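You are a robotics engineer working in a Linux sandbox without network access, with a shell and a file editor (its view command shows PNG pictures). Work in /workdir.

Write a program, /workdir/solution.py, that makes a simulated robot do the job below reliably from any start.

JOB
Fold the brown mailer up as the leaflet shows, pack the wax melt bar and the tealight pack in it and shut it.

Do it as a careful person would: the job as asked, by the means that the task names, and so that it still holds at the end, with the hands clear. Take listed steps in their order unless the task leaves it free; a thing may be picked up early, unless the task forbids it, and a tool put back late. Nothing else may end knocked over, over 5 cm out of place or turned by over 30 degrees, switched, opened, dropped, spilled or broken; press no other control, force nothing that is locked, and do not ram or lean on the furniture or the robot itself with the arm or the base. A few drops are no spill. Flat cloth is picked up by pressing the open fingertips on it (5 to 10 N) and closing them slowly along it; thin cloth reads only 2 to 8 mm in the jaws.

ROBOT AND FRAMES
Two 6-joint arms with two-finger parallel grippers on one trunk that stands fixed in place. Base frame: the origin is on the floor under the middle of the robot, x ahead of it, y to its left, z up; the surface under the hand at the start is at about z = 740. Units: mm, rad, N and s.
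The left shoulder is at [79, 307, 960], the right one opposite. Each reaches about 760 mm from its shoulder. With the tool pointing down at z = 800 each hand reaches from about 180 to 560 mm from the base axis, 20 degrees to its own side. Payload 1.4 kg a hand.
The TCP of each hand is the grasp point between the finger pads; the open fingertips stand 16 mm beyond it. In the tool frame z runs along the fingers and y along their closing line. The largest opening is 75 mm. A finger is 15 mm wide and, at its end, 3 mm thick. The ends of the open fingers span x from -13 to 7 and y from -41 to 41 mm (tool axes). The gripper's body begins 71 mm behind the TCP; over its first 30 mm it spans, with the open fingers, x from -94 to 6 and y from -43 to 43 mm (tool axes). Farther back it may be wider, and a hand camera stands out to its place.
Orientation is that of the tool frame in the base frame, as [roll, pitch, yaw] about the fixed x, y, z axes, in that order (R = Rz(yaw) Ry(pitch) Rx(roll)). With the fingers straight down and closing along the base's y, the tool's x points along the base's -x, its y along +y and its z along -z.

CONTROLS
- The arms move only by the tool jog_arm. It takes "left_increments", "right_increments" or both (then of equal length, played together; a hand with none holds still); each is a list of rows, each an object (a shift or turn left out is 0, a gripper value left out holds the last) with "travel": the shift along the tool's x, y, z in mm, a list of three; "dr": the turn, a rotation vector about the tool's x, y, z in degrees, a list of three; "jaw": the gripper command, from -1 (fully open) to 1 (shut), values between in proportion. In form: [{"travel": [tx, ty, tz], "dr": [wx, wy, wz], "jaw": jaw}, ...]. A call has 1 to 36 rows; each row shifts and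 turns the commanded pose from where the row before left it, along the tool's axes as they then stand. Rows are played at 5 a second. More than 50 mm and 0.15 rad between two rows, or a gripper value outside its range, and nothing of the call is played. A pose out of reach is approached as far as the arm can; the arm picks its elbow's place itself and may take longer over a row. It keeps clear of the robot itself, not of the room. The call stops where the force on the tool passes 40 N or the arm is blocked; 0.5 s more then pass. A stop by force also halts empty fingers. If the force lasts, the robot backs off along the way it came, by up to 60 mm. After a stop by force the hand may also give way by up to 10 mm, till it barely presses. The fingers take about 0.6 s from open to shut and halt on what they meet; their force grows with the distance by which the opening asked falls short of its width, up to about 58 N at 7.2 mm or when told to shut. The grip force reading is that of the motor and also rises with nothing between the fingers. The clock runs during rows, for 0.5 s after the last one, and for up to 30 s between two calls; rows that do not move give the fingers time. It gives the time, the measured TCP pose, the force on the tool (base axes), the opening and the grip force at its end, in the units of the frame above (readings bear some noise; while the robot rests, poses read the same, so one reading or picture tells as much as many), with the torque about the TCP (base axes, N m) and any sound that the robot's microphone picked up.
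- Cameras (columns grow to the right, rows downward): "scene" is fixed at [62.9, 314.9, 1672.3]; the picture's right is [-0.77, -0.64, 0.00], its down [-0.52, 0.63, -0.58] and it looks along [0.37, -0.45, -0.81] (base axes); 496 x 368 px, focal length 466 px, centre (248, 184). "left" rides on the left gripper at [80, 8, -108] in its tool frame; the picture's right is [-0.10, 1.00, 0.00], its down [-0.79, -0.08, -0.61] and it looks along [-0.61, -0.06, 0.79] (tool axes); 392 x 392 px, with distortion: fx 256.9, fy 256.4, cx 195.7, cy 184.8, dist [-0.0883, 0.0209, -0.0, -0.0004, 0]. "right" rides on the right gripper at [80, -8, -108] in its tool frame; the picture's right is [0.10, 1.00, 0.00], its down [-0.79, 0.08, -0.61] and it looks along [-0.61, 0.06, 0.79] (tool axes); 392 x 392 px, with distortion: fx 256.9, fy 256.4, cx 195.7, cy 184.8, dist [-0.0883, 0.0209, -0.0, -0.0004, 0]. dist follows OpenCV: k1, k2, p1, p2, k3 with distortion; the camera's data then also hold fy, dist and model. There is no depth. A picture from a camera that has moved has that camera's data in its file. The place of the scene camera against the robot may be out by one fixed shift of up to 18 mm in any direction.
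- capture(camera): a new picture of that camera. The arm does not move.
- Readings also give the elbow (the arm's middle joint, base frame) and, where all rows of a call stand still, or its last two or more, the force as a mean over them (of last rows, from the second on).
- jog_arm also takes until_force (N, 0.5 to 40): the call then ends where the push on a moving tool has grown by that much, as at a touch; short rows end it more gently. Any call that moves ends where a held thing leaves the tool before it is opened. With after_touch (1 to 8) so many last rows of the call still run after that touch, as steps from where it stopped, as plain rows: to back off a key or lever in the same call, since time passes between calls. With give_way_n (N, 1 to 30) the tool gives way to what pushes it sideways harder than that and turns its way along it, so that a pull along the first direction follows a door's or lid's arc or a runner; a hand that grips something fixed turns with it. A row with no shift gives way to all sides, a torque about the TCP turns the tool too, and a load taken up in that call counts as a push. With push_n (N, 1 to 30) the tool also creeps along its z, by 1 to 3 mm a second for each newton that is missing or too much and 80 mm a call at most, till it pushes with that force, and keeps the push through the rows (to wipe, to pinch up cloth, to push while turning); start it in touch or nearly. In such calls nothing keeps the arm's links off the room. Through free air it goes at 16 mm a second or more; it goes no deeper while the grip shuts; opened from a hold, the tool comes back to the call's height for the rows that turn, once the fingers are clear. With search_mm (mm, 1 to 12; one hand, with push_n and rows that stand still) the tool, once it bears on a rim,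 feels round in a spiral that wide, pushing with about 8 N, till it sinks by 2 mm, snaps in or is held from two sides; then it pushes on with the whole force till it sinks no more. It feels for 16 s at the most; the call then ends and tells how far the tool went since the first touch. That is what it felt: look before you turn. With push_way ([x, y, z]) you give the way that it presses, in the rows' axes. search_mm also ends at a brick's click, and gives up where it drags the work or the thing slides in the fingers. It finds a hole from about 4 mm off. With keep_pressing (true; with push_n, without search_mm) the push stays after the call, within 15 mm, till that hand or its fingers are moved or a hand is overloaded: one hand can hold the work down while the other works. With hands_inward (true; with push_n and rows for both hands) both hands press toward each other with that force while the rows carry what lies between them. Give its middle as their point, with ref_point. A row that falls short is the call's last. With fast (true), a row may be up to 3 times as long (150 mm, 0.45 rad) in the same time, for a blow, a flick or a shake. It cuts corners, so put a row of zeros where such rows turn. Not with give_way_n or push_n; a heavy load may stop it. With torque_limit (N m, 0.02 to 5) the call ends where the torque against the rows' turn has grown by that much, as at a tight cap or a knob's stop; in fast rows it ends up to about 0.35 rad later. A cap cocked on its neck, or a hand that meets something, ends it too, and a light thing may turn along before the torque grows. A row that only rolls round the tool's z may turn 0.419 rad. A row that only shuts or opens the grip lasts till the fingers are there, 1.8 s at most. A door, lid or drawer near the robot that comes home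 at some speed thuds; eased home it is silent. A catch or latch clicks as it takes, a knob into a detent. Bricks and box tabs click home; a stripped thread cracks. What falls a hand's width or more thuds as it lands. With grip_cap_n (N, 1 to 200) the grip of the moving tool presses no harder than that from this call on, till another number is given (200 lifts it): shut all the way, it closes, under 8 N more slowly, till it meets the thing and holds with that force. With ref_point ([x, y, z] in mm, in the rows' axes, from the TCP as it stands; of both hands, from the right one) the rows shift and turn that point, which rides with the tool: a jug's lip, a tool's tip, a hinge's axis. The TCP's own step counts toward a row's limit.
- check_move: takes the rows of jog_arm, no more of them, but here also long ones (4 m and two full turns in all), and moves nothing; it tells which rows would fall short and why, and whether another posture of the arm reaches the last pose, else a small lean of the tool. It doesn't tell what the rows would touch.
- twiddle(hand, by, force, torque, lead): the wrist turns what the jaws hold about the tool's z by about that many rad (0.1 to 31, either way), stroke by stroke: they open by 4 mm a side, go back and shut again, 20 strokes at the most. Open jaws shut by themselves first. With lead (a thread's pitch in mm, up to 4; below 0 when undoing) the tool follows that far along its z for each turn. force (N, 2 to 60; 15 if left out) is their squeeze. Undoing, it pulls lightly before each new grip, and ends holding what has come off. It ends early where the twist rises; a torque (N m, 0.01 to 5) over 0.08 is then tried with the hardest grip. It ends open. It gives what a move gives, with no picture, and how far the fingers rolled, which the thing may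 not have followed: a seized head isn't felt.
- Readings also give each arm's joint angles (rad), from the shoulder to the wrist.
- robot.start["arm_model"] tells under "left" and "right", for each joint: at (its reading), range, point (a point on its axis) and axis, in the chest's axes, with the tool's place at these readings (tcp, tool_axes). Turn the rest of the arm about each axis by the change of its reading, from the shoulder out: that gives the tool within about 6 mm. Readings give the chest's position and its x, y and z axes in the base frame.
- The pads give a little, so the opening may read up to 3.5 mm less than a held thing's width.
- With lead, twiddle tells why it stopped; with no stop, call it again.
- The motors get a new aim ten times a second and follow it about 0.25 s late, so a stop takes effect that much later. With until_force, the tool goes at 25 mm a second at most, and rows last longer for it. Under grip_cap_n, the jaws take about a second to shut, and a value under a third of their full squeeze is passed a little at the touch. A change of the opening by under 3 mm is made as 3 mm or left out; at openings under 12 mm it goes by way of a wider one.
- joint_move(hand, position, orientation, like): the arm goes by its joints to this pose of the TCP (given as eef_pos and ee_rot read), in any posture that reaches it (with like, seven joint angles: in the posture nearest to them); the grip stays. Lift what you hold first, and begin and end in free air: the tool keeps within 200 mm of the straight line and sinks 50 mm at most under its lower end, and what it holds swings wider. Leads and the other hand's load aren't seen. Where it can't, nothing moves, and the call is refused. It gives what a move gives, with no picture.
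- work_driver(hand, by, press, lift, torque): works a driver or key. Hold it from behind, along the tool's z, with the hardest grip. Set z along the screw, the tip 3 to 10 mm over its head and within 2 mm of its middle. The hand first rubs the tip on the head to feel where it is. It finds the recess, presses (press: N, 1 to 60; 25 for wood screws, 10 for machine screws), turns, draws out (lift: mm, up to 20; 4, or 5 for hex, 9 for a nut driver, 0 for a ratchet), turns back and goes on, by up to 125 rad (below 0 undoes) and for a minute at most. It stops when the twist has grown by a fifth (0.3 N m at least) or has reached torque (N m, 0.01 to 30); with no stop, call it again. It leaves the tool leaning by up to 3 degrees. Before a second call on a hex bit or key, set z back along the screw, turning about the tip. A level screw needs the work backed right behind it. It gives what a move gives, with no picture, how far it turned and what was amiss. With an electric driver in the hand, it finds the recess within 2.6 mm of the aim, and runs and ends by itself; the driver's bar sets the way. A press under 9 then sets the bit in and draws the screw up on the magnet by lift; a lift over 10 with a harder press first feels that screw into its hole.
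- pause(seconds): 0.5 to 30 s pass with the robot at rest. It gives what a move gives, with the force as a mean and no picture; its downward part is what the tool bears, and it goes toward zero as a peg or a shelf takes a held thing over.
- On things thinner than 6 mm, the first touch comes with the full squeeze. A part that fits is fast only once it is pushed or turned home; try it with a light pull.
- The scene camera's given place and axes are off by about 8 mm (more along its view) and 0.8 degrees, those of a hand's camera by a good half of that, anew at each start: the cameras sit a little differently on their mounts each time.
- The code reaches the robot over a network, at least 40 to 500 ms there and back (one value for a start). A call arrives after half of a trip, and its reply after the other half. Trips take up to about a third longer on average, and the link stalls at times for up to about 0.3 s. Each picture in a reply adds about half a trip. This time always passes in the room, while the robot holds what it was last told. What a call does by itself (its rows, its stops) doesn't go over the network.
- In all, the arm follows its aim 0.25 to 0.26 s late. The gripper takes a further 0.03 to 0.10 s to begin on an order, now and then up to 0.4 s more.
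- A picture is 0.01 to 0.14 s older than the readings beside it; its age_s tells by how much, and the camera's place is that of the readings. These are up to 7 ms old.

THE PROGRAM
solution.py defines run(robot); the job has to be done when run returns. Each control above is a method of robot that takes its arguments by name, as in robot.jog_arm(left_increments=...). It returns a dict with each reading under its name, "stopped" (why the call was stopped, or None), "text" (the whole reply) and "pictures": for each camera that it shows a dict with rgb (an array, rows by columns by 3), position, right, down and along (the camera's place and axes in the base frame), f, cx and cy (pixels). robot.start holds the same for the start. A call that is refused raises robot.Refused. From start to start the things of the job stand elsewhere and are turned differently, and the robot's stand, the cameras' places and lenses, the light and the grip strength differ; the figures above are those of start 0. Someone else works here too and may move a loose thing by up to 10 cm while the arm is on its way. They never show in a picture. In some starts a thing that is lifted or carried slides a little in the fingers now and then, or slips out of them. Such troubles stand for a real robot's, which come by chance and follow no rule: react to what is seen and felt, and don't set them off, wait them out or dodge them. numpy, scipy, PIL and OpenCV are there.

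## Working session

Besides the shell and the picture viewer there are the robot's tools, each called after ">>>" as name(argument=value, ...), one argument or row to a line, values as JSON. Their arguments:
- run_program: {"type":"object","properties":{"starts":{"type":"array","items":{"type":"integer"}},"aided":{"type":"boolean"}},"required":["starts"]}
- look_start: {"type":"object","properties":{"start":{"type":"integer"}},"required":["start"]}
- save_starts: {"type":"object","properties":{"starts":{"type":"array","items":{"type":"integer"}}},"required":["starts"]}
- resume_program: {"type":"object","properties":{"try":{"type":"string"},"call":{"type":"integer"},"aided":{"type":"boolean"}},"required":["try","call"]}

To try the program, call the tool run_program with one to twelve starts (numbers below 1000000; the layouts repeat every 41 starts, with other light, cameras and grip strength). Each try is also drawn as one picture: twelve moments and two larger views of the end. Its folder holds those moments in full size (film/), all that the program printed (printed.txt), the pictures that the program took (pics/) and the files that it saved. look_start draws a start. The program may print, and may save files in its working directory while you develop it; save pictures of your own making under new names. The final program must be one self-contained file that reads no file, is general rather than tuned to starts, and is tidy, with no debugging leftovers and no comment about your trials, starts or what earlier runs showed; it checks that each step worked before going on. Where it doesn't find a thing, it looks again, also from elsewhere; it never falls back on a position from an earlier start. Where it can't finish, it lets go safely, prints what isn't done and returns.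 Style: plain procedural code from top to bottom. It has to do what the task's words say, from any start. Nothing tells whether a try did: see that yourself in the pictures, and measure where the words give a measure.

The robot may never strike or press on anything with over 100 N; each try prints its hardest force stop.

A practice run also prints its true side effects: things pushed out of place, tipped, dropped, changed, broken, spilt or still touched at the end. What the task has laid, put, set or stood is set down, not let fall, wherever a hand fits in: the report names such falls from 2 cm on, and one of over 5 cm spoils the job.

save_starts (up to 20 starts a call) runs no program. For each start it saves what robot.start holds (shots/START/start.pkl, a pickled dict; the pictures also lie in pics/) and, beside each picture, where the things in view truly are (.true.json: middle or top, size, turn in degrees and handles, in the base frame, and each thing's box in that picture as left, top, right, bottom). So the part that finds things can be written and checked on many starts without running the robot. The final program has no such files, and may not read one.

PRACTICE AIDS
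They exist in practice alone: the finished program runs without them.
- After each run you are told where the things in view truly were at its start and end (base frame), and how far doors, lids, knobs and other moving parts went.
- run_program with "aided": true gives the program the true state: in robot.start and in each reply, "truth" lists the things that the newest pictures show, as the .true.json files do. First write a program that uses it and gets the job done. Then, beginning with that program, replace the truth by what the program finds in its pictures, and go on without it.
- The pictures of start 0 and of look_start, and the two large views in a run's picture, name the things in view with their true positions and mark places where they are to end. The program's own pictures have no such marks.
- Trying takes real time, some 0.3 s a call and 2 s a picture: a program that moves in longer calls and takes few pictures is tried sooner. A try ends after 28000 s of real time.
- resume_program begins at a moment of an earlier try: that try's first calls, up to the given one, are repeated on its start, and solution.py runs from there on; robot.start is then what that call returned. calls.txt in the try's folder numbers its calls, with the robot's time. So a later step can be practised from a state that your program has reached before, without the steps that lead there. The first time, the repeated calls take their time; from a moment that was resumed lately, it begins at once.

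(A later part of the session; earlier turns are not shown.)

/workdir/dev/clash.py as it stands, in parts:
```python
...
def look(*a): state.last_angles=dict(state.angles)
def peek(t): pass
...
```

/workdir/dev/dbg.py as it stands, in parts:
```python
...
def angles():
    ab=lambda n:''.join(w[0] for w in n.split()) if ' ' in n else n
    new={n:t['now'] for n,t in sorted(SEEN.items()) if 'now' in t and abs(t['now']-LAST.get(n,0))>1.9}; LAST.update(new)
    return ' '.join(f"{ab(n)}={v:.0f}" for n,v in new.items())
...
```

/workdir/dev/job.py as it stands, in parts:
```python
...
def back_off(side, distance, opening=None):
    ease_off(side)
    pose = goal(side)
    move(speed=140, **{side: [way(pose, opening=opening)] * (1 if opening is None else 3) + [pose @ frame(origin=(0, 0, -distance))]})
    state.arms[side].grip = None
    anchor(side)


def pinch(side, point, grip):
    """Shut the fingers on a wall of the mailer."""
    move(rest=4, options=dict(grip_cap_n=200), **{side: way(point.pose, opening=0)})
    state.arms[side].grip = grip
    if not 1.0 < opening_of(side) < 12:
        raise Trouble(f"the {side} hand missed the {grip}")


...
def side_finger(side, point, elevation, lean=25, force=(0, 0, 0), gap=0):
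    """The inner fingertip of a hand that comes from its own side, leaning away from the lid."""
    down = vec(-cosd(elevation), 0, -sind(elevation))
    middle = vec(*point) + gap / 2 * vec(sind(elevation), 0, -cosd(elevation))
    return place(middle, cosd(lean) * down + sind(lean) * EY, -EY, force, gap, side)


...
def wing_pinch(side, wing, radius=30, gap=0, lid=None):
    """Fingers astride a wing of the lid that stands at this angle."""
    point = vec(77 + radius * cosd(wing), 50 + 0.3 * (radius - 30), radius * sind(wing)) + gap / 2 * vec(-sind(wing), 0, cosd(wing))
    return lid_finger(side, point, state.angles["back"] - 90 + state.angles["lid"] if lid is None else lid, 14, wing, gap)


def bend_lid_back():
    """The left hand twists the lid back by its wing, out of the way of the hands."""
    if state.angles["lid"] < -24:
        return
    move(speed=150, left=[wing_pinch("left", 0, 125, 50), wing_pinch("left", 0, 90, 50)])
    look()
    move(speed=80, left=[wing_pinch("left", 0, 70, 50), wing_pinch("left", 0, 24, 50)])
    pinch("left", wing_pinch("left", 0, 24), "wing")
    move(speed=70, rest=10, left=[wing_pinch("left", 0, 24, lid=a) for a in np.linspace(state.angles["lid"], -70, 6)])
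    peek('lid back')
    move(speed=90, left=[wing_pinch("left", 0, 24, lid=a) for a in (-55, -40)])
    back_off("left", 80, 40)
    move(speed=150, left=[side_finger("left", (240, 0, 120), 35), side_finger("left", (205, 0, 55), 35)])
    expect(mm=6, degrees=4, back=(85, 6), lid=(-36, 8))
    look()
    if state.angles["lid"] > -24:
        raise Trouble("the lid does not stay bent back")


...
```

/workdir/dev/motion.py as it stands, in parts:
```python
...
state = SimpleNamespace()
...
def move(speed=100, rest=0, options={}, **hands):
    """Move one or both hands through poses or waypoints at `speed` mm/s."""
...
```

```bash
cd /workdir/dev; cat track.py dbg.py loop.py b.sh clash.py lv.py
```

```text
# ---------------------------------------------------------------- keeping track of the mailer and the hands
# One vector holds what is not known exactly: the mailer's x, y and heading, its tilt about the back crease, the
# angles of its creases, a steady and a wandering part of each arm's error, and the error of the scene camera.

TILT = 3
SLOT = {name: 4 + k for k, name in enumerate(HINGES)}
STEADY = {"left": np.arange(20, 29), "right": np.arange(29, 38)}
WANDER = {"left": np.arange(38, 47), "right": np.arange(47, 56)}
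SCENE = np.arange(56, 62)
ITEMS = {"tealight pack": (120, 42, 19), "wax melt bar": (100, 42, 18)}
SURE, LOST = 0.3, 0.18
WANDER_SIZE = np.r_[np.radians([0.25, 0.25, 0.25, 0.6, 0.5, 0.5]), 1.5, 1.5, 2.0]


def start_tracking():
    spread = np.zeros((62, 62))
    spread[SCENE, SCENE] = vec(0.012, 0.012, 0.012, 10, 10, 14) ** 2
    for side in SIDES:
        steady = np.diag(np.r_[np.radians([1.5, 3, 4.5, 4.5, 2.5, 2.5]), 10, 10, 10] ** 2)
        at_tip = np.hstack([forward(side, read_joints(side))[1][:3], np.eye(3)])
        gain = steady @ at_tip.T @ np.linalg.inv(at_tip @ steady @ at_tip.T + 8 ** 2 * np.eye(3))
        spread[np.ix_(STEADY[side], STEADY[side])] = steady - gain @ at_tip @ steady
        spread[WANDER[side], WANDER[side]] = WANDER_SIZE ** 2
        state.arms[side].last_seen = np.zeros(9)
        state.arms[side].mount = invert(read_tip(side)) @ given_pose(state.reply["pictures"][side])
    adopt(belief_of(np.zeros(62), spread))
    state.last_angles, state.locked, state.items, state.tried, state.views = dict(state.angles), set(), {}, set(), []


def assume(belief, slots, values, doubts):
    """The belief with some of its values set anew."""
    mean, spread = belief.mean.copy(), belief.spread.copy()
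    mean[slots], spread[slots], spread[:, slots] = values, 0, 0
    spread[slots, slots] = np.square(doubts)
    return belief_of(mean, spread)


def expect(box=None, mm=0, degrees=0, tilt=(0, 0.7), **creases):
    """Note what the last moves should have done; a crease is given as (angle or None for unchanged, doubt)."""
    belief = assume(state.belief, TILT, *tilt)
    if box is not None:
        belief.mean[:3] = *box[:2, 3], heading(box)
    belief.spread[:3, :3] += np.diag([mm, mm, degrees]) ** 2
    for name, (angle, doubt) in creases.items():
        belief = assume(belief, SLOT[name], belief.mean[SLOT[name]] if angle is None else angle, doubt)
    adopt(belief)


def adopt(belief):
    state.belief, state.box = belief, flat_pose(*belief.mean[:3])
    state.angles = {name: belief.mean[slot] for name, slot in SLOT.items()}
    for side in SIDES:
        state.arms[side].error = belief.mean[STEADY[side]] + belief.mean[WANDER[side]]


def panel_poses(values):
    angles = {name: values[slot] + values[TILT] * (name == "back") for name, slot in SLOT.items()}
    rotation, hinge = about(-EX, values[TILT]), HALF_DEPTH * EY
    return flat_pose(*values[:3]) @ frame(rotation, hinge - rotation @ hinge) @ np.array(list(fold(angles).values()))


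def take_view(camera, picture=None):
    picture = picture or state.robot.capture(camera=camera)["pictures"][camera]
    view = SimpleNamespace(camera=camera, picture=picture, layers=colour_layers(picture["rgb"]))
    if camera in SIDES:
        arm, view.joints = state.arms[camera], read_joints(camera)
        now = np.r_[view.joints, arm.force / 20]
        kept = np.exp(-0.05 - np.linalg.norm(now - arm.last_seen) / 0.5)
        arm.last_seen, wander = now, WANDER[camera]
        for values in (state.belief.mean, state.belief.spread, state.belief.spread.T):
            values[wander] *= kept
        state.belief.spread[wander, wander] += (1 - kept ** 2) * WANDER_SIZE ** 2
    return view


def camera_pose(view, values):
    if view.camera == "scene":
        return given_pose(view.picture) @ frame(turn(values[SCENE[:3]]), values[SCENE[3:]])
    error = values[STEADY[view.camera]] + values[WANDER[view.camera]]
    return forward(view.camera, view.joints, error)[0] @ state.arms[view.camera].mount


def fit(views, belief):
    belief = belief_of(belief.mean, belief.spread)
    for view in views:
        own = SCENE if view.camera == "scene" else np.r_[STEADY[view.camera], WANDER[view.camera]]
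        belief = align(view.picture, view.layers, belief, np.r_[:20, own],
                       lambda values: invert(camera_pose(view, values)) @ panel_poses(values))
    return belief


def quality(belief):
    return belief.score / (belief.seen.sum() + 20)


def likely_places(view, prior, count=3):
    """Search the whole table for the mailer's outline, as it is folded now."""
    values, found = prior.mean.copy(), []
    to_camera = invert(camera_pose(view, values))
    red = cv2.blur(view.layers[..., 0], (3, 3))
    shifts = np.array([(x, y, 0) for x in range(-150, 171, 10) for y in range(-260, 221, 10)]) @ to_camera[:3, :3].T
    for degrees in range(-180, 180, 6):
        values[:3] = 420, 0, degrees
        poses = to_camera @ panel_poses(values)
        edges = edges_in_view(view.picture, poses, everywhere=True)
        rim = np.flatnonzero(edges.kind == OUTLINE)[::2]
        spots = pixels(view.picture, placed(poses, edges.panel[rim], edges.point[rim]) + shifts[:, None])
        inner, outer = (cv2.remap(np.dstack([red, view.layers[..., 2]]), np.float32(spots + side * edges.normal[rim]), None, cv2.INTER_LINEAR)
                        for side in (-4, 4))
        score = (np.clip(inner[..., 0] - outer[..., 0], -0.06, 0.08) * inner[..., 1] * outer[..., 1]).sum(1)
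        found.append((score.max(), *(shifts[score.argmax()] @ to_camera[:3, :3])[:2] + (420, 0), degrees))
    places = []
    for _, *place in sorted(found, reverse=True):
        if all(abs(wrap(place[2] - other[2])) > 15 for other in places):
            places.append(place)
    return places[:count]


def search(views, prior):
    """The best fit, wherever on the table the mailer is."""
    fits = [fit(views[k:] + views[:k], assume(prior, [0, 1, 2], place, (25, 25, 5)))
            for k, view in enumerate(views) for place in likely_places(view, prior)]
    return max(fits, key=lambda belief: belief.score)


def best_fit(views, prior):
    """Fit the pictures from what is expected; a panel that was to move far, or is not where it should be, is tried elsewhere too."""
    best = max(fit(views, prior), fit(views[::-1], prior), key=lambda belief: belief.score)
    for number, name in enumerate(HINGES, 1):
        expected, before = prior.mean[SLOT[name]], state.last_angles[name]
        trials = [(angle, 3) for angle in np.linspace(before, expected, int(abs(expected - before) / 20) + 1)[:-1]]
        if name not in state.locked and best.seen[number] > 3 and best.matched[number] < 0.1 * best.seen[number] < quality(best) * best.seen[number]:
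            trials += [(expected - 20, 6), (expected + 20, 6)]
        for angle, margin in trials:
            trial = assume(prior, SLOT[name], angle, 10)
            found = fit(views, trial)
            if found.score > best.score + margin and found.matched[number] > 0.3 * found.seen[number]:
                prior, best = trial, found
    return best


def widened(belief, mm, degrees, crease):
    spread = belief.spread.copy()
    spread[:20, :20] += np.diag([mm, mm, degrees, crease / 4] + [crease * (name not in state.locked) for name in HINGES]) ** 2
    return belief_of(belief.mean, spread)


def settle(views, belief):
    report(views, belief)
    if quality(belief) < LOST:
        raise Trouble("the mailer is not to be seen as it should be")
    adopt(belief)
    state.views, state.last_angles = views, dict(state.angles)


def look():
    """Find the mailer and the hands' errors anew; where the mailer is not as expected, look farther."""
    views = [take_view(camera) for camera in SIDES]
    prior = widened(state.belief, 1.2, 0.6, 1.2)
    best = best_fit(views, prior)
    if quality(best) < SURE:
        views.append(take_view("scene"))
        best = max((best_fit(views, start) for start in (prior, widened(prior, 25, 10, 4))), key=lambda belief: belief.score)
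    if quality(best) < SURE:
        found = search(views[::-1], widened(prior, 0, 0, 4))
        found = best_fit(views, assume(prior, [0, 1, 2], found.mean[:3], (8, 8, 3)))
        best = found if quality(found) > SURE else best
    settle(views, best)


def look_anew():
    """After a mishap: try every loose panel at all its angles, and the mailer at all places."""
    views = [take_view(camera) for camera in ("left", "right", "scene")]
    prior = widened(state.belief, 25, 10, 4)
    best = fit(views, prior)
    for attempt in range(2):
        for name in (name for name in HINGES if name not in state.locked):
            for angle in range(-40 if name == "lid" else 0, 101, 20):
                trial = assume(prior, SLOT[name], angle, 10)
                found = fit(views, trial) if abs(angle - best.mean[SLOT[name]]) > 12 else best
                if found.score > best.score + 4:
                    prior, best = assume(trial, [0, 1, 2], found.mean[:3], (15, 15, 6)), found
        if quality(best) > SURE or attempt:
            break
        prior = assume(prior, [0, 1, 2], search(views[::-1], prior).mean[:3], (10, 10, 4))
        best = fit(views, prior)
    settle(views, best)


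def top_view(view, height):
    """The picture's log colours as they lie on a level plane, at 2 mm a pixel, and where that plane is in view."""
    x, y = np.meshgrid(np.arange(200, 700, 2.0), np.arange(-620, 620, 2.0))
    points = apply(invert(camera_pose(view, state.belief.mean)), np.dstack([x, y, np.full_like(x, height)]))
    spots = np.float32(np.where(points[..., 2:] > 30, pixels(view.picture, points), -9))
    logs = np.log(cv2.GaussianBlur(view.picture["rgb"].astype(np.float32), (0, 0), 0.8) + 6)
    flat = cv2.remap(logs, spots, None, cv2.INTER_LINEAR)
    return flat, flat.min(2) > 1.7, np.dstack([x, y])


def find_item(view, name, floor=0):
    """How well, and where, an item's colour and size show in a picture."""
    length, width, height = ITEMS[name]
    flat, seen, places = top_view(view, TABLE_Z + floor + height / 2)
    red, green, blue = flat.transpose(2, 0, 1)
    wood = seen & (red - green > 0.05) & (green - blue > 0.15) & (green > 4.2)
    if wood.sum() < 500:
        return 0.0, None
    warm, yellow = (layer - np.median(layer[wood]) for layer in (red - green, green - blue))
    if name == "tealight pack":
        mask = (yellow - 2.5 * warm > 0.3) & (yellow > 0.15)
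    else:
        mask = (yellow < -0.25) & (red + blue - 2 * green > 0.06)
    mask = cv2.morphologyEx(np.float32(mask & seen & (green > 4.0)), cv2.MORPH_CLOSE, np.ones((5, 5)))
    foreign = np.float32(seen & (green > 4.2) & ((yellow < -0.2) | (warm < -0.12)) | (mask > 0))
    across, down = np.meshgrid(np.arange(-80, 81, 2.0), np.arange(-80, 81, 2.0))
    best = (0.0, None)
    for degrees in np.arange(0, 180, 3.0):
        outside = np.maximum(abs(across * cosd(degrees) + down * sind(degrees)) - length / 2,
                             abs(down * cosd(degrees) - across * sind(degrees)) - width / 2)
        inner, ring = np.clip(0.5 - outside / 8, 0, 1), np.clip(1 - abs(outside - 10) / 8, 0, 1)
        match = cv2.filter2D(mask, -1, inner / inner.sum()) - cv2.filter2D(foreign, -1, ring / ring.sum())
        _, score, _, (column, row) = cv2.minMaxLoc(match)
        if score > best[0]:
            best = score, flat_pose(*places[row, column], degrees)
    return best


def note_items(views):
    """Keep the best sighting of each item."""
    for name in ITEMS:
        score, pose = max((find_item(view, name) for view in views), key=lambda found: found[0])
        if score > 0.62:
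            state.items[name] = pose

# ---- development helpers
import pickle, time, base64, io, sys, builtins
OUT=io.StringIO()
def print(*a,**k): builtins.print(*a,**k,file=OUT)
np.set_printoptions(precision=1,suppress=True,linewidth=200)
STRICT=False; VERBOSE=False; RESUME=None; PEEK=True
SEEN={}; MARKS={}; LAST={}; LOG=[]
def short(n):
    n=n.replace('brown mailer ','')
    return {'front wall':'front','back wall':'back','tuck flap':'flap'}.get(n,n.replace('wall top','top').replace(' wall',''))
class Counter:
    def __init__(s,robot,n): s.robot,s.n,s.start,s.Refused=robot,n,robot.start,robot.Refused
    def __getattr__(s,name):
        def call(**k):
            r=getattr(s.robot,name)(**k); s.n+=1
            for t in r.get('truth',[]): SEEN[short(t['name'])]=dict(t,call=s.n)
            for l in r.get('text','').splitlines():
                if any(w in l.lower() for w in ('sound','click','heard','thud')): print('SOUND',l)
            return r
        return call
def begin(robot):
    if RESUME is None:
        set_up(robot); state.robot=Counter(robot,0); start_tracking()
        for t in robot.start.get('truth',[]): SEEN[short(t['name'])]=dict(t,call=0)
        return None
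    name,n,saved,seen=pickle.loads(base64.b64decode(RESUME))
    state.__dict__.update(saved); state.robot=Counter(robot,n); SEEN.update(seen)
    return name
def mark(name):
    saved={k:v for k,v in state.__dict__.items() if k not in('robot','views')}
    saved['reply']={k:v for k,v in state.reply.items() if k not in('pictures','truth')}
    MARKS[name]=pickle.dumps((name,state.robot.n,saved,SEEN)); pickle.dump(MARKS,open('marks.pkl','wb'))
def true_box():
    t=SEEN['brown mailer']; return frame(about(EZ,t['yaw']),[t['centre'][0],t['centre'][1],740.])
def angles():
    ab=lambda n:''.join(w[0] for w in n.split()) if ' ' in n else n
    new={n:t['now'] for n,t in sorted(SEEN.items()) if 'now' in t and abs(t['now']-LAST.get(n,0))>1.9}; LAST.update(new)
    return ' '.join(f"{ab(n)}={v:.0f}" for n,v in new.items())
def pose_text():
    m=SEEN['brown mailer']; return '[%.0f %.0f y%.0f%s]'%(*m['centre'][:2],m['yaw'],' t%d'%m['tilt'] if m['tilt'] else '')
def say(tag): print(' ',tag,pose_text(),angles())
def show(side,tag=''):
    B=state.box; t=invert(B)@tip(side); g=invert(B)@goal(side)
    print(f"{tag} {side[0]} goal",g[:3,3],'err',t[:3,3]-g[:3,3],'felt',B[:3,:3].T@felt(side),pose_text(),angles())
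def peek(tag):
    if PEEK and 'truth' in state.robot.start: say('  .'+tag)
def cap(c):
    return state.robot.capture(camera=c)['pictures'][c]
ab=lambda n:''.join(w[0] for w in n.split()) if ' ' in n else n
def report(views,b):
    m=b.mean; text='  L%d c%d q%.2f%s'%(len(LOG),state.robot.n,quality(b),'*'*(len(views)>2))
    if 'truth' in state.robot.start:
        t=SEEN['brown mailer']; d=(*(m[:2]-t['centre'][:2]),wrap(m[2]-t['yaw']))
        bad=' '.join('%s~%.0f'%(ab(n),m[SLOT[n]]+m[3]*(n=='back')) for n in HINGES if n in SEEN and SEEN[n]['call']>state.robot.n-3 and abs(m[SLOT[n]]+m[3]*(n=='back')-SEEN[n]['now'])>6)
        print(text,pose_text(),angles(),*(['| d[%.0f %.0f %.0f]'%d] if max(abs(d[0]),abs(d[1]),2*abs(d[2]))>6 else []),*(['|',bad] if bad else []))
    else:
        new={n:m[SLOT[n]] for n in HINGES if abs(m[SLOT[n]]-LAST.get(n,0))>4}; LAST.update(new)
        print(text,'[%.0f %.0f y%.0f]'%tuple(m[:3]),' '.join('%s=%.0f'%(ab(n),v) for n,v in new.items()))
    vs=[]
    for v in views:
        p=dict(v.picture); p['rgb']=cv2.imencode('.png',np.ascontiguousarray(p['rgb']))[1]; vs.append(dict(camera=v.camera,picture=p,joints=getattr(v,'joints',None)))
    LOG.append(dict(step=state.step,call=state.robot.n,views=vs,seen=dict(SEEN),prior=(state.belief.mean,np.float32(state.belief.spread)),mean=m,locked=set(state.locked),last=dict(state.last_angles),mounts={s:state.arms[s].mount for s in SIDES}))
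def report_item(name):
    p=state.items[name]; t=SEEN.get(name)
    print('  item',p[:2,3],round(heading(p)),*(('d',p[:2,3]-t['centre'][:2],round((heading(p)-t['yaw']+90)%180-90)) if t else ()))
def felt(side):
    """Force of the fingertips on the work, from the give of the joints."""
    arm = state.arms[side]
    q = read_joints(side)
    order = inverse(side, arm.aim, q, margin=-0.05)[0]
    torque = STIFFNESS * (order - q - sag(side, q))
    doubt = STIFFNESS * LAG
    jacobian = forward(side, q)[1][:3].T / 1000
    return np.linalg.lstsq(jacobian / doubt[:, None], torque / doubt, rcond=None)[0]


TRIES=2
def run(robot):
    name=begin(robot); names=[s.__name__ for s in STEPS]; state.views=getattr(state,'views',[]); brief=[]
    try:
        for s in STEPS[names.index(name) if name in names else 0:]:
            for attempt in range(TRIES):
                try:
                    state.step=s.__name__
                    if attempt: mark('re%d_'%attempt+s.__name__); stand_clear(); look_anew()
                    mark(s.__name__+'2'*attempt); print(s.__name__,'%.0f c%d'%(state.reply['time_s'],state.robot.n)); s(); break
                except Trouble as t:
                    print('TROUBLE',t); brief.append('%s: %s'%(s.__name__,str(t)[:70]))
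            else: mark('trouble'); break
        else: mark('end'); brief.append('END')
    finally:
        if LOG: pickle.dump((LOG,dict(state.arms)),open('log.pkl','wb'))
        open('dev.txt','w').write(OUT.getvalue()); sys.stdout.write('\n'.join(brief)+'\n')
#!/bin/bash
# usage: b.sh [-r run mark] files...
cd /workdir/dev
if [ "$1" = -r ]; then R=$(ls -d ../runs/$2*); M=$3; shift 3; cat "$@" > ../solution.py
python3 - $R $M <<'P'
import sys,pickle,base64,os,types
m=pickle.load(open(sys.argv[1]+'/marks.pkl','rb'))
if sys.argv[2] not in m: print('marks:',list(m)); sys.exit()
b=m[sys.argv[2]]; open('../solution.py','a').write('\nRESUME=%r\n'%base64.b64encode(b))
print('resume',os.path.basename(sys.argv[1]),'call',pickle.loads(b)[1])
P
else cat "$@" > ../solution.py; fi
import sys,pickle,inspect
for f in ('motion.py','model.py','see.py','track.py','job.py'): exec(compile(open('/workdir/dev/'+f).read(),f,'exec'))
np.set_printoptions(precision=0,suppress=True,linewidth=200)
def hand_cloud(gap):
    P=[]
    for d in np.arange(0,88,4.):
        t=np.interp(d,(0,10,20,30,40,50,65,87),(6,8,12,18,28,39,61,61))/2
        for x in np.linspace(-6-d,6,int((12+d)/5)+2):
            for s in(-1,1):
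                for y in (gap/2,min(gap/2+t,max(43,gap/2+5))): P.append((x,s*y,-d,0 if d<18 else 1))
    for d in (88,95,102,110,117):
        for x in np.arange(-94,7,6.): P+=[(x,s*(52 if d>90 else 43),-d,2) for s in(-1,1)]
        for y in np.arange(-43,44,6.): P+=[(x,y,-d,2) for x in(-94,6)]
    for d in np.arange(120,230,10.): P+=[(-44+36*cosd(a),36*sind(a),-d,3) for a in range(0,360,15)]
    P+=[(80+a,b,-124+c-12,4) for a in(-22,-11,0,11,22) for b in(-28,-14,0,14,28) for c in(-22,0,14)]
    P+=[(x,y,-160,4) for x in range(0,80,8) for y in(-10,10)]
    return np.array(P,float)
PART=['tip','finger','body','wrist','camera']
DT=[cv2.distanceTransform(np.uint8(PANEL_MAP!=k),cv2.DIST_L2,5) for k in range(len(NAMES))]
def gaps(W):
    out=[]
    for k,T in enumerate(panel_poses(state.belief.mean)):
        q=apply(invert(T),W); c=np.round(q[:,:2]-MAP_CORNER); cc=np.clip(c,0,(449,399)).astype(int)
        out.append(np.hypot(DT[k][cc[:,1],cc[:,0]]+np.linalg.norm(c-cc,axis=1),q[:,2]-1.5))
    return np.array(out)
TRACE={s:[] for s in SIDES}; _order=order_for; LIMIT=14; STRICT=False
def order_for(side,q,force=np.zeros(3)):
    TRACE[side].append(forward(side,q)[0]); return _order(side,q,force)
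def play(rows,**o):
    from scipy.spatial import cKDTree
    line=[f.lineno for f in inspect.stack() if f.filename=='job.py'][::-1]; text=''; n=len(next(iter(rows.values()))); C={}
    for side in SIDES:
        arm=state.arms[side]; T=TRACE[side] or [goal(side)]; best={}; C[side]=[]
        for k in range(n):
            if side in rows and rows[side][k][1] is not None: arm.jaw=jaw_for(rows[side][k][1])
            H=hand_cloud((1-arm.jaw)*37.5); C[side].append(apply(T[min(k,len(T)-1)],H[:,:3]))
            if side not in rows or k>=len(T): continue
            for W in ([C[side][-1]]+([(C[side][-1]+C[side][-2])/2] if k else [])):
              G=gaps(W)
              for p in range(5):
                g=G[:,H[:,3]==p].min(1); i=g.argmin()
                if g[i]<best.get(p,(LIMIT if p else 0,))[0]: best[p]=(g[i],NAMES[i],k)
                z=W[H[:,3]==p,2].min()-740
                if p>1 and z<best.get(p,(LIMIT,))[0]: best[p]=(z,'table',k)
        if best: text+=' %s:'%side[0]+','.join('%s-%s %.0f@%d/%d'%(PART[p],v[1].replace('left','l').replace('right','r'),v[0],v[2]+1,n) for p,v in best.items())
        TRACE[side]=[]; state.reply[side+'_opening']=41 if s.__name__[:4]=='pack' else 2.2
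    d=min(cKDTree(a).query(b)[0].min() for a,b in list(zip(*C.values()))[::2])
    if d<25: text+=' HANDS %.0f'%d
    if text and SHOW: print('  ',line,text)
    state.clicks+=1; return True
def read_joints(side): return state.arms[side].goal if hasattr(state.arms[side],'goal') else np.array(state.reply[side+"_joint angles"])[JOINTS]
def look(*a): state.last_angles=dict(state.angles)
def peek(t): pass
def show(*a): pass
def is_packed(*a): return True
def locate(side,name):
    fly(**{side: way(above(grasp_of(side, state.items[name]), 125), opening=72)}); return state.items[name]
def take_view(*a): pass
def note_items(*a): pass
def report_item(*a): pass
if __name__=='__main__':
    st=pickle.load(open('/workdir/shots/0/start.pkl','rb')); set_up(SimpleNamespace(start=st)); start_tracking()
    middle=float(sys.argv[1]); names=sys.argv[2:]; SHOW=False; s=survey
    state.items={'tealight pack':flat_pose(430,middle-300,90),'wax melt bar':flat_pose(430,middle+290,90)}
    expect(box=flat_pose(WORK_X,free_middle(250,250)-75,3)); overlook(); _print=print
    for s in STEPS[1:]:
        SHOW=not names or any(s.__name__.startswith(n) for n in names)
        print=_print if SHOW else lambda *a:None
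        print(s.__name__)
        try: s()
        except Trouble as t: print('  T',t)
        if s.__name__=='lift_lid': expect(back=(6,3))
        if s.__name__=='raise_back_wall': expect(back=(54,3),lid=(2,2))
exec(open('/workdir/dev/pv.py').read())
for f in ('see.py','track.py'): exec(open('/workdir/dev/'+f).read())
def report(*a): pass
def get(run):
    L,arms=pickle.load(open(glob.glob('/workdir/runs/%s*/log.pkl'%run)[0],'rb')); state.arms=arms; return L
def load(e):
    vs=[]
    for v in e['views']:
        p=dict(v['picture']); p['rgb']=cv2.imdecode(p['rgb'],1); vs.append(SimpleNamespace(camera=v['camera'],picture=p,joints=v['joints'],layers=colour_layers(p['rgb'])))
    for s in SIDES: state.arms[s].mount=e['mounts'][s]
    state.belief=belief_of(e['prior'][0],np.float64(e['prior'][1])+1e-7*np.eye(62)); state.locked=e['locked']; state.last_angles=e['last']; return vs
def draw(view,values,s=1):
    e=edges_in_view(view.picture,invert(camera_pose(view,values))@panel_poses(values)); im=view.picture['rgb'][:,:,::-1].copy()
    for p,k in zip(e.spot,e.kind): cv2.circle(im,(int(p[0]+.5),int(p[1]+.5)),1,((0,255,0),(255,0,0),(255,0,255))[k],-1)
    im=im if view.camera!='scene' else im[:,52:444]
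    return cv2.resize(im,None,fx=s,fy=s,interpolation=cv2.INTER_AREA)
if __name__=='__main__':
    L=get(sys.argv[1]); ims=[]
    for k in sys.argv[2:]:
        e=L[int(k)]
        ims+=[label(draw(v,e['mean'],.8),'%s %s'%(k,v.camera)) for v in load(e)[:2]]
    sheet(ims,4)
```

```bash
cd /workdir/dev; cat see.py; ls /workdir /workdir/runs | tail -50
```

```text
# ---------------------------------------------------------------- finding the mailer's edges in a picture

NAMES = list(PANELS)
MAP_CORNER = vec(-225, -120)
OUTLINE, CREASE, CORNER, FINGER = range(4)


def map_panels():
    """A picture of the flat blank, a pixel to the millimetre, that holds each panel's number."""
    numbers = np.full((400, 450), -1, np.int16)
    for number, (_, outline) in enumerate(PANELS.values()):
        cv2.fillPoly(numbers, [np.int32(np.round((outline[:, :2] - MAP_CORNER) * 16))], number, shift=4)
    return numbers


PANEL_MAP = map_panels()


def panel_at(points):
    column, row = np.clip(np.round(points[..., :2] - MAP_CORNER), 0, (449, 399)).astype(int).T
    return PANEL_MAP[row, column].T


def cut_edges():
    """Short pieces of all cuts and creases: their panel and their two ends on the flat blank."""
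    pieces = []
    for number, (_, outline) in enumerate(PANELS.values()):
        for a, b in zip(outline, np.roll(outline, -1, 0)):
            ends = np.linspace(a, b, 1 + max(1, round(np.linalg.norm(b - a) / 8)))
            for p, q in zip(ends, ends[1:]):
                beyond = panel_at((p + q) / 2 + 1.2 * np.cross(unit(b - a), EZ))
                if np.linalg.norm(b - a) > 3 and (beyond < 0 or PANELS[NAMES[beyond]][0] != NAMES[number]):
                    pieces.append((number, p, q))
    return np.array([piece[0] for piece in pieces]), np.array([piece[1:] for piece in pieces])


EDGE_PANEL, EDGE_ENDS = cut_edges()


def pixels(picture, points):
    """Where points, given in the camera's frame, are in its picture."""
    xy = points[..., :2] / np.maximum(points[..., 2:], 1.0)
    k1, k2 = picture.get("dist", (0, 0))[:2]
    r2 = np.minimum((xy ** 2).sum(-1, keepdims=True), 2.0)
    return xy * (1 + k1 * r2 + k2 * r2 ** 2) * (picture["f"], picture.get("fy", picture["f"])) + (picture["cx"], picture["cy"])


def placed(poses, panels, points):
    return np.einsum("nij,n...j->n...i", poses[panels, :3, :3], points) + poses[panels, :3, 3].reshape(-1, *[1] * (points.ndim - 2), 3)


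def first_hit(poses, points):
    """The panel that the line of sight through each point meets first, and at what share of the way to the point."""
    eyes = -np.einsum("kji,kj->ki", poses[:, :3, :3], poses[:, :3, 3])[:, None]
    sights = points @ poses[:, :3, :3]
    share = (1.5 - eyes[..., 2]) / (sights[..., 2] + 1e-9)
    met = (panel_at(eyes + share[..., None] * sights) == np.arange(len(poses))[:, None]) & (share > 0)
    share = np.where(met, share, np.inf)
    return np.where(met.any(0), share.argmin(0), -1), share.min(0)


def colour_layers(rgb):
    """Redness, lightness and a mask of the robot's dark hand."""
    logs = np.log(cv2.GaussianBlur(rgb.astype(np.float32), (0, 0), 0.6) + 6)
    soft = cv2.blur(logs, (5, 5))
    hand = np.uint8((soft[..., 0] - soft[..., 2] < 0.42) & (soft[..., 0] < 4.75))
    hand = cv2.dilate(cv2.morphologyEx(hand, cv2.MORPH_OPEN, np.ones((5, 5))), np.ones((7, 7)))
    return np.dstack([logs[..., 0] - logs[..., 1], logs[..., 1], 1 - hand]).astype(np.float32)


def edges_in_view(picture, poses, everywhere=False):
    """The pieces of edge that the camera should see; `poses` are those of the panels in the camera's frame."""
    ends = placed(poses, EDGE_PANEL, EDGE_ENDS)
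    middle = ends.mean(1)
    distance = np.linalg.norm(middle, axis=1)
    spot = pixels(picture, middle)
    inside = (spot > 0).all(1) & (spot < picture["rgb"].shape[1::-1]).all(1)
    chosen = np.flatnonzero((middle[:, 2] > 30) & (inside | everywhere))
    chosen = chosen[(1 - first_hit(poses, middle[chosen])[1]) * distance[chosen] < 4]
    ends, middle, distance, spot = ends[chosen], middle[chosen], distance[chosen, None], spot[chosen]
    face = poses[EDGE_PANEL[chosen], :3, 2]
    across = np.cross(ends[:, 1] - ends[:, 0], middle)
    across /= np.linalg.norm(across, axis=1, keepdims=True) + 1e-9
    near, far = (first_hit(poses, middle + sign * across * (1.5 + distance / 150))[0] for sign in (-1, 1))
    across[(near < 0) & (far >= 0)] *= -1
    outline = (near < 0) != (far < 0)
    flat = (near >= 0) & (far >= 0) & ((poses[near, :3, 2] * poses[far, :3, 2]).sum(1) > 0.9)
    toward = np.where(outline, (face * across).sum(1), -(face * middle).sum(1))
    lift = 1.5 * np.sign(toward)[:, None]
    run = pixels(picture, ends[:, 1]) - pixels(picture, ends[:, 0])
    length = np.linalg.norm(run, axis=1) + 1e-9
    normal = run[:, ::-1] * (1, -1) / length[:, None]
    normal *= np.sign((normal * (pixels(picture, middle + across) - spot)).sum(1))[:, None]
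    return SimpleNamespace(panel=EDGE_PANEL[chosen], point=EDGE_ENDS[chosen].mean(1) + lift * EZ, normal=normal, length=length,
                           spot=pixels(picture, middle + lift * face), kind=np.where(outline, OUTLINE, np.where(flat, CREASE, CORNER)),
                           pitch=np.clip(0.6 * picture["f"] / distance[:, 0], 1, 2))


def crowding(edges):
    """How many pieces of edge fall on the same line of the picture as each one."""
    apart = edges.spot[:, None] - edges.spot
    across, along = (apart * edges.normal).sum(2), (apart * edges.normal[:, ::-1] * (1, -1)).sum(2)
    overlap = np.clip(0.5 + (edges.length[:, None] / 2 - abs(along)) / edges.length, 0, 1) * np.minimum(edges.length[:, None] / edges.length, 1)
    return np.maximum((overlap * np.exp(-(across / 3.5 / edges.pitch) ** 2) * (edges.normal @ edges.normal.T) ** 2).sum(0), 1)


def likeness(layers, edges, reach):
    """How much more the picture looks like each piece of edge than like anything else, at each shift across it."""
    across = np.arange(-reach - 4, reach + 5)[:, None, None] * (edges.normal * edges.pitch[:, None])[:, None, None]
    along = np.linspace(-1, 1, 7)[:, None] * (edges.normal[:, ::-1] * (1, -1) * np.clip(edges.length / 2, 4, 9)[:, None])[:, None, None]
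    grid = np.float32(edges.spot[:, None, None] + across + along)
    strips = cv2.remap(layers, grid.reshape(len(grid), -1, 2), None, cv2.INTER_LINEAR).reshape(*grid.shape[:3], 3)
    red, light, free = strips.mean(2).transpose(2, 0, 1)

    def band(layer, *shifts):
        return sum(layer[:, 4 + shift:5 + shift + 2 * reach] for shift in shifts) / len(shifts)

    step = band(red, -1, -2, -3, -4) - band(red, 1, 2, 3, 4)
    jump = band(light, -1, -2) - band(light, 1, 2)
    line = np.minimum(band(light, -3, -4), band(light, 3, 4)) - band(light, 0)
    odds = np.choose(edges.kind[:, None], [
        2.2 * np.tanh(step / 0.06) + 1.2 * np.tanh(abs(jump) / 0.08) - 1.6,
        3.0 * np.tanh(line / 0.04) - 1.2,
        2.0 * np.tanh(np.maximum(abs(jump) / 0.12, line / 0.06)) - 1.2,
        4.0 * np.tanh(-jump / 0.6) - 1.5])
    card = edges.kind[:, None] != FINGER
    open_view = (band(free, -4, 0, 4) > 0.9) | ~card
    return np.float32(np.exp((odds - 3 * (card & (band(red, -2, -3, -4) < 0.12))) * open_view)), open_view[:, reach]


def climb(odds, weight, slopes, centre, starts, blurs):
    """From many starts, the likeliest parameters; they are scaled to be standard normal beforehand."""
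    width, guess = odds.shape[1], starts
    for blur in blurs:
        table = np.log(0.3 + 0.7 * cv2.GaussianBlur(odds, (0, 1), blur, borderType=cv2.BORDER_REFLECT))
        rise = np.gradient(table, axis=1) * weight[:, None]
        pace = np.linalg.inv(np.eye(len(centre)) + slopes.T @ (slopes * (0.5 * weight / (blur ** 2 + 1))[:, None]))
        for _ in range(8):
            shift = np.clip((guess - centre) @ slopes.T + width // 2, 0, width - 1.001)
            cell, rest = shift.astype(int) + width * np.arange(len(odds)), shift % 1
            guess = guess + ((rise.take(cell) * (1 - rest) + rise.take(cell + 1) * rest) @ slopes - guess) @ pace
        match = table.take(cell) * (1 - rest) + table.take(cell + 1) * rest
        order = np.argsort(0.5 * (guess ** 2).sum(1) - match @ weight)[:max(1, len(guess) // 3)]
        guess = guess[order]
    return guess[0], match[order[0]]


def align(picture, layers, belief, moving, poses_at, edges_of=edges_in_view):
    """Fit the edges to a picture. `poses_at` gives the parts' poses in the camera's frame; it depends on `moving`."""
    root = np.linalg.cholesky(belief.spread + 1e-12 * np.eye(len(belief.mean)))
    steps = 0.02 * np.sqrt(np.diag(belief.spread))[moving] + 1e-9
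    guess, random = np.zeros(len(root)), np.random.default_rng(0)
    for reach, count, blurs in ((48, 250, (6, 4, 2.5, 1.5, 1)), (16, 20, (2.5, 1.5, 1)), (6, 1, (1, 0.7))):
        now = belief.mean + root @ guess
        edges = edges_of(picture, poses_at(now))
        if len(edges.kind) < 12:
            return belief

        def shifts(values):
            return (pixels(picture, placed(poses_at(values), edges.panel, edges.point)) * edges.normal).sum(1) / edges.pitch

        rest = shifts(now)
        slopes = np.array([(shifts(now + step * axis) - rest) / step for step, axis in zip(steps, np.eye(len(now))[moving])]).T @ root[moving]
        odds, open_view = likeness(layers, edges, reach)
        weight = np.minimum(edges.length, 12) / 24 / crowding(edges)
        starts = guess + random.normal(size=(count, len(guess))) * np.linspace(0, reach / 40, count)[:, None]
        guess, match = climb(odds, weight, slopes, guess, starts, blurs)
    trust = 0.3 * weight * (match > 0.3)
    spread = root @ np.linalg.inv(np.eye(len(root)) + slopes.T @ (slopes * trust[:, None])) @ root.T
    return SimpleNamespace(mean=belief.mean + root @ guess, spread=(spread + spread.T) / 2,
                           score=belief.score + match @ weight - 0.5 * guess @ guess,
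                           seen=belief.seen + np.bincount(edges.panel, weight * open_view, len(NAMES)),
                           matched=belief.matched + np.bincount(edges.panel, weight * match, len(NAMES)))


def belief_of(mean, spread):
    return SimpleNamespace(mean=mean, spread=spread, score=0.0, seen=np.zeros(len(NAMES)), matched=np.zeros(len(NAMES)))


def given_pose(picture):
    axes = np.array([picture["right"], picture["down"], picture["along"]]).T
    return frame(Rotation.from_matrix(axes).as_matrix(), picture["position"])


def finger_edges(picture, poses):
    """The outline of the open fingertips."""
    outline = np.array([(-25, 37.5, -20), (-5, 37.5, 0), (5.5, 37.5, 0), (5.5, 39.3, 0), (7, 40.5, -10), (7, 42.3, -20), (7, 44.3, -30)])
    marks = np.concatenate([np.linspace(a, b, 3, endpoint=False) for a, b in zip(outline, outline[1:])])
    ends = np.concatenate([np.stack([marks[:-1], marks[1:]], 1), np.stack([marks[1:], marks[:-1]], 1) * (1, -1, 1)])
    spots = pixels(picture, apply(poses[0], ends))
    run = spots[:, 1] - spots[:, 0]
    ones = np.ones(len(ends), int)
    return SimpleNamespace(panel=0 * ones, point=ends.mean(1), spot=spots.mean(1), length=12 * ones, pitch=ones, kind=FINGER * ones,
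                           normal=run[:, ::-1] * (1, -1) / np.linalg.norm(run, axis=1, keepdims=True))


def find_mount(side, picture):
    """Where a hand's camera truly sits, from the open fingertips in its picture."""
    mount = invert(read_tip(side)) @ given_pose(picture)

    def corrected(values):
        return mount @ frame(turn(values[:3]), values[3:])

    found = align(picture, colour_layers(picture["rgb"]), belief_of(np.zeros(6), np.diag([0.008] * 3 + [3.0] * 3) ** 2),
                  np.arange(6), lambda values: invert(corrected(values))[None], finger_edges)
    return corrected(found.mean)
054_start35
055_start12
055_start3
055_start35
056_start35
057_start35
058_start35
059_start35
060_start35
061_start35
062_start35
063_start35
064_start35
065_start35
066_start35
067_start35
068_start35
069_start35
070_start35
071_start35
072_start35
073_start35
074_start35
075_start35
076_start3
076_start35
077_start35
078_start35
079_start35
080_start1
080_start35
081_start1
082_start1
083_start1
084_start1
085_start27
085_start35
086_start1
086_start35
086_start8
087_start1
087_start12
087_start35
087_start8
088_start12
089_start1
089_start12
089_start35
089_start8
090_start8
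```

```bash
cd /workdir/dev; python3 - <<'P'
s=open('job.py').read()
old=s[s.index('    move(speed=150, left=[wing_pinch("left", 0, 125, 50)'):s.index('    back_off("left", 80, 40)\n    move(speed=150, left=[side_finger("left", (240')]
new='''    move(speed=150, left=[wing_pinch("left", 20, 125, 50), wing_pinch("left", 20, 90, 50)])
    look()
    move(speed=80, left=[wing_pinch("left", 18, 70, 50), wing_pinch("left", 18, 24, 50)])
    pinch("left", wing_pinch("left", 20, 24), "wing")
    move(speed=70, rest=10, left=[wing_pinch("left", 30, 24, lid=a) for a in np.linspace(state.angles["lid"], -70, 6)])
    peek('lid back')
    move(speed=90, left=[wing_pinch("left", 22, 24, lid=a) for a in (-55, -40)])
'''
open('job.py','w').write(s.replace(old,new))
P
for y in 0 -60 50; do echo "== $y"; python3 clash.py $y close_left; done
```

```text
== 0
close_left_side
   [513, 438]  r:body-flap 8@7/8
   [513, 439, 58]  r:finger-r back ear 1@1/5,body-flap 8@1/5
   [513, 441]  r:finger-r back ear 1@2/16,body-flap 8@1/16
   [513, 445, 419]  l:finger-l lid wing 5@6/6
   [513, 445, 420, 58]  l:finger-l lid wing 10@1/6
   [513, 445, 421]  l:finger-l lid wing 0@11/34
   [513, 445, 423]  l:finger-l lid wing 1@8/8
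   [513, 445, 424, 49, 45]  l:finger-l lid wing 1@1/3
   [513, 445, 424, 51]  l:finger-l lid wing 0@4/8
   [514, 506, 470]  l:finger-l inner 0@8/9,body-l inner 0@8/9
   [514, 506, 471]  l:finger-l inner 0@1/7,body-l inner 0@7/7
   [514, 506, 472]  l:finger-l inner 0@3/11,body-l inner 0@5/11
   [514, 506, 473]  l:finger-l front ear 0@11/13
   [514, 507, 479]  l:finger-l front ear 0@1/8
   [514, 507, 480, 45]  l:finger-l front ear 1@1/3
   [514, 507, 488]  l:finger-l front ear 1@1/2
   [514, 507, 489]  l:finger-l front ear 0@2/7
   [514, 507, 493]  l:finger-l front ear 0@1/3
   [514, 507, 497]  l:finger-l front ear 8@1/3
== -60
close_left_side
   [513, 438]  r:body-flap 8@7/8
   [513, 439, 58]  r:finger-r back ear 1@1/5,body-flap 8@1/5
   [513, 441]  r:finger-r back ear 1@2/16,body-flap 8@1/16
   [513, 445, 419]  l:finger-l lid wing 5@6/6
   [513, 445, 420, 58]  l:finger-l lid wing 10@1/6
   [513, 445, 421]  l:finger-l lid wing 0@11/34
   [513, 445, 423]  l:finger-l lid wing 1@8/8
   [513, 445, 424, 49, 45]  l:finger-l lid wing 1@1/3
   [513, 445, 424, 51]  l:finger-l lid wing 0@4/8
   [514, 506, 470]  l:finger-l inner 0@8/9,body-l inner 0@8/9
   [514, 506, 471]  l:finger-l inner 0@1/7,body-l inner 0@7/7
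   [514, 506, 472]  l:finger-l inner 0@3/11,body-l inner 0@5/11
   [514, 506, 473]  l:finger-l front ear 0@11/13
   [514, 507, 479]  l:finger-l front ear 0@1/8
   [514, 507, 480, 45]  l:finger-l front ear 1@1/3
   [514, 507, 488]  l:finger-l front ear 1@1/2
   [514, 507, 489]  l:finger-l front ear 0@2/7
   [514, 507, 493]  l:finger-l front ear 0@1/3
   [514, 507, 497]  l:finger-l front ear 8@1/3
== 50
close_left_side
   [513, 438]  r:body-flap 8@7/8
   [513, 439, 58]  r:finger-r back ear 1@1/5,body-flap 8@1/5
   [513, 441]  r:finger-r back ear 1@2/16,body-flap 8@1/16
   [513, 445, 419]  l:finger-l lid wing 5@6/6
   [513, 445, 420, 58]  l:finger-l lid wing 10@1/6
   [513, 445, 421]  l:finger-l lid wing 0@11/34
   [513, 445, 423]  l:finger-l lid wing 1@8/8
   [513, 445, 424, 49, 45]  l:finger-l lid wing 1@1/3
   [513, 445, 424, 51]  l:finger-l lid wing 0@4/8
   [514, 506, 470]  l:finger-l inner 0@8/9,body-l inner 0@8/9
   [514, 506, 471]  l:finger-l inner 0@1/7,body-l inner 0@7/7
   [514, 506, 472]  l:finger-l inner 0@3/11,body-l inner 0@5/11
   [514, 506, 473]  l:finger-l front ear 0@11/13
   [514, 507, 479]  l:finger-l front ear 0@1/8
   [514, 507, 480, 45]  l:finger-l front ear 1@1/3
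   [514, 507, 488]  l:finger-l front ear 1@1/2
   [514, 507, 489]  l:finger-l front ear 0@2/7
   [514, 507, 493]  l:finger-l front ear 0@1/3
   [514, 507, 497]  l:finger-l front ear 8@1/3
```

```bash
cd /workdir/dev; ./X 089_start12 raise_left_side
```

```text
resume 089_start12 call 189
```

>>> resume_program(
  try="089_start12",
  call=189,
  aided=true,
)

```text
start 12: the program ran to its end; ended at 470 s after 41 calls; force stops 0; side effects: none; picture: runs/091_start12/film.png
truly, at the start (base frame, mm): brown mailer middle [361.0, -154.0, 741.0], turned -60.0 degrees; wax melt bar middle [349.0, 264.0, 749.0], turned -127.0 degrees; brown mailer inside top [364.0, -152.0, 743.0], turned -60.0 degrees; tealight pack middle [375.0, -413.0, 749.0], turned -87.0 degrees; brown mailer left inner wall middle [268.0, 10.0, 741.0], turned to -0.0 degrees (shut 90.0, open 0.0); brown mailer left wall top middle [285.0, -19.0, 741.0], turned to -0.0 degrees (shut 90.0, open 0.0); brown mailer left outer wall middle [302.0, -50.0, 741.0], turned to -0.0 degrees (shut 90.0, open 0.0); brown mailer left back ear middle [379.0, -20.0, 741.0], turned to 0.0 degrees (shut 90.0, open 0.0); brown mailer left front ear middle [237.0, -101.0, 741.0], turned to -0.0 degrees (shut 90.0, open 0.0); brown mailer right front ear middle [343.0, -288.0, 741.0], turned to -0.0 degrees (shut 90.0, open 0.0); brown mailer front wall middle [289.0, -195.0, 741.0], turned to 0.0 degrees (shut 90.0, open 0.0); brown mailer left lid wing middle [454.0, 14.0, 741.0], turned to 0.0 degrees (shut 90.0, open 0.0); brown mailer right outer wall middle [420.0, -259.0, 741.0], turned to -0.0 degrees (shut 90.0, open 0.0); brown mailer right wall top middle [437.0, -289.0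, 741.0], turned to -0.0 degrees (shut 90.0, open 0.0); brown mailer right inner wall middle [454.0, -318.0, 741.0], turned to -0.0 degrees (shut 90.0, open 0.0); brown mailer back wall middle [433.0, -113.0, 741.0], turned to -0.0 degrees (shut 90.0, open 0.0)
truly, at the end (base frame, mm): brown mailer middle [409.0, 5.0, 741.0], turned -100.0 degrees; wax melt bar middle [349.0, 264.0, 749.0], turned -127.0 degrees; brown mailer inside top [413.0, 4.0, 743.0], turned -100.0 degrees; tealight pack middle [375.0, -413.0, 749.0], turned -87.0 degrees; brown mailer right front ear middle [362.0, -74.0, 774.0], turned to 87.7 degrees (shut 90.0, open 0.0); brown mailer right outer wall middle [388.0, -113.0, 742.0], turned to 0.5 degrees (shut 90.0, open 0.0); brown mailer front wall middle [355.0, 14.0, 773.0], turned to 84.3 degrees (shut 90.0, open 0.0); brown mailer right wall top middle [382.0, -148.0, 742.0], turned to 0.1 degrees (shut 90.0, open 0.0); brown mailer right back ear middle [442.0, -93.0, 779.0], turned to 76.4 degrees (shut 90.0, open 0.0); brown mailer right inner wall middle [376.0, -181.0, 742.0], turned to -0.1 degrees (shut 90.0, open 0.0); brown mailer left inner wall middle [437.0, 163.0, 811.0], turned to 1.2 degrees (shut 90.0, open 0.0); brown mailer right lid wing middle [503.0, -114.0, 836.0], turned to 1.1 degrees (shut 90.0, open 0.0); brown mailer back wall middle [477.0, -7.0, 768.0], turned to 56.1 degrees (shut 90.0, open 0.0); brown mailer left wall top middle [433.0, 139.0, 787.0], turned to 1.2 degrees (shut 90.0, open 0.0); brown mailer left front ear middle [393.0, 97.0, 774.0], turned to 82.2 degrees (shut 90.0, open 0.0); brown mailer lid middle [521.0, -15.0, 835.0], turned to 0.3 degrees (shut 90.0, open 0.0)
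truly, parts that move: brown mailer left inner wall turns from 90 (shut) to 0 (open) degrees: -0 at the start, -0 to 6.6 on the way, 1.2 at the end; brown mailer left wall top turns from 90 (shut) to 0 (open) degrees: -0 at the start, -0 to 7.4 on the way, 1.2 at the end; brown mailer left outer wall turns from 90 (shut) to 0 (open) degrees: -0 at the start, -0 to 90.4 on the way, 43.2 at the end; brown mailer left back ear turns from 90 (shut) to 0 (open) degrees: 0 at the start, -5 to 139.2 on the way, 85.4 at the end; brown mailer left front ear turns from 90 (shut) to 0 (open) degrees: -0 at the start, -17.5 to 140.6 on the way, 82.2 at the end; brown mailer right front ear turns from 90 (shut) to 0 (open) degrees: -0 at the start, -17.5 to 149.4 on the way, 87.7 at the end; brown mailer front wall turns from 90 (shut) to 0 (open) degrees: 0 at the start, 0 to 142.8 on the way, 84.3 at the end; brown mailer left lid wing turns from 90 (shut) to 0 (open) degrees: 0 at the start, -6 to 0 on the way, -0.9 at the end
close_left_side: the left hand missed the wing
close_left_side: a move was stopped: right hand out of reach, approached as far as the
```

```bash
cd /workdir; cat runs/091_start12/dev.txt; cd dev; python3 lv.py 091 2 3 4 5
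```

```text
raise_left_side 398 c189
    .tipped [408 -39 y-90 t8] back=47 flap=57 front=85 lbe=82 lfe=82 rbe=76 rfe=88 ro=8
  L0 c197 q0.51 [410 -42 y-92] lo=46 ro=1
  L1 c205 q0.54 [387 3 y-89] lo=44
close_left_side 426 c205
  L2 c208 q0.51 [387 3 y-89] 
  L3 c213 q0.58 [393 7 y-91] back=89 rbe=88
  L4 c216 q0.67 [393 7 y-91] 
TROUBLE the left hand missed the wing
STOP right hand out of reach, approached as far as the arm can: row 8 (row 8: the arm would meet the robot's body; short by 13.0 mm and 0.0 rad)
STOP right hand out of reach, approached as far as the arm can: row 1 (row 1: the arm would meet the robot's body; short by 26.0 mm and 0.017 rad)
STOP right hand out of reach, approached as far as the arm can: row 1 (row 1: the arm would meet the robot's body; short by 28.0 mm and 0.017 rad)
STOP right hand out of reach, approached as far as the arm can: row 1 (row 1: the arm would meet the robot's body; short by 20.0 mm and 0.017 rad)
STOP right hand out of reach, approached as far as the arm can: row 1 (row 1: the arm would meet the robot's body; short by 23.0 mm and 0.017 rad)
STOP right hand out of reach, approached as far as the arm can: row 1 (row 1: the arm would meet the robot's body; short by 25.0 mm and 0.017 rad)
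STOP right hand out of reach, approached as far as the arm can: row 1 (row 1: the arm would meet the robot's body; short by 28.0 mm and 0.017 rad)
TROUBLE a move was stopped: right hand out of reach, approached as far as the arm can: row 1 (row 1: the arm would meet the robot's body; short by 28.0 mm and 0.017 rad)Traceback (most recent call last):
  File "/workdir/dev/lv.py", line 20, in <module>
    e=L[int(k)]
      ~^^^^^^^^
IndexError: list index out of range
```

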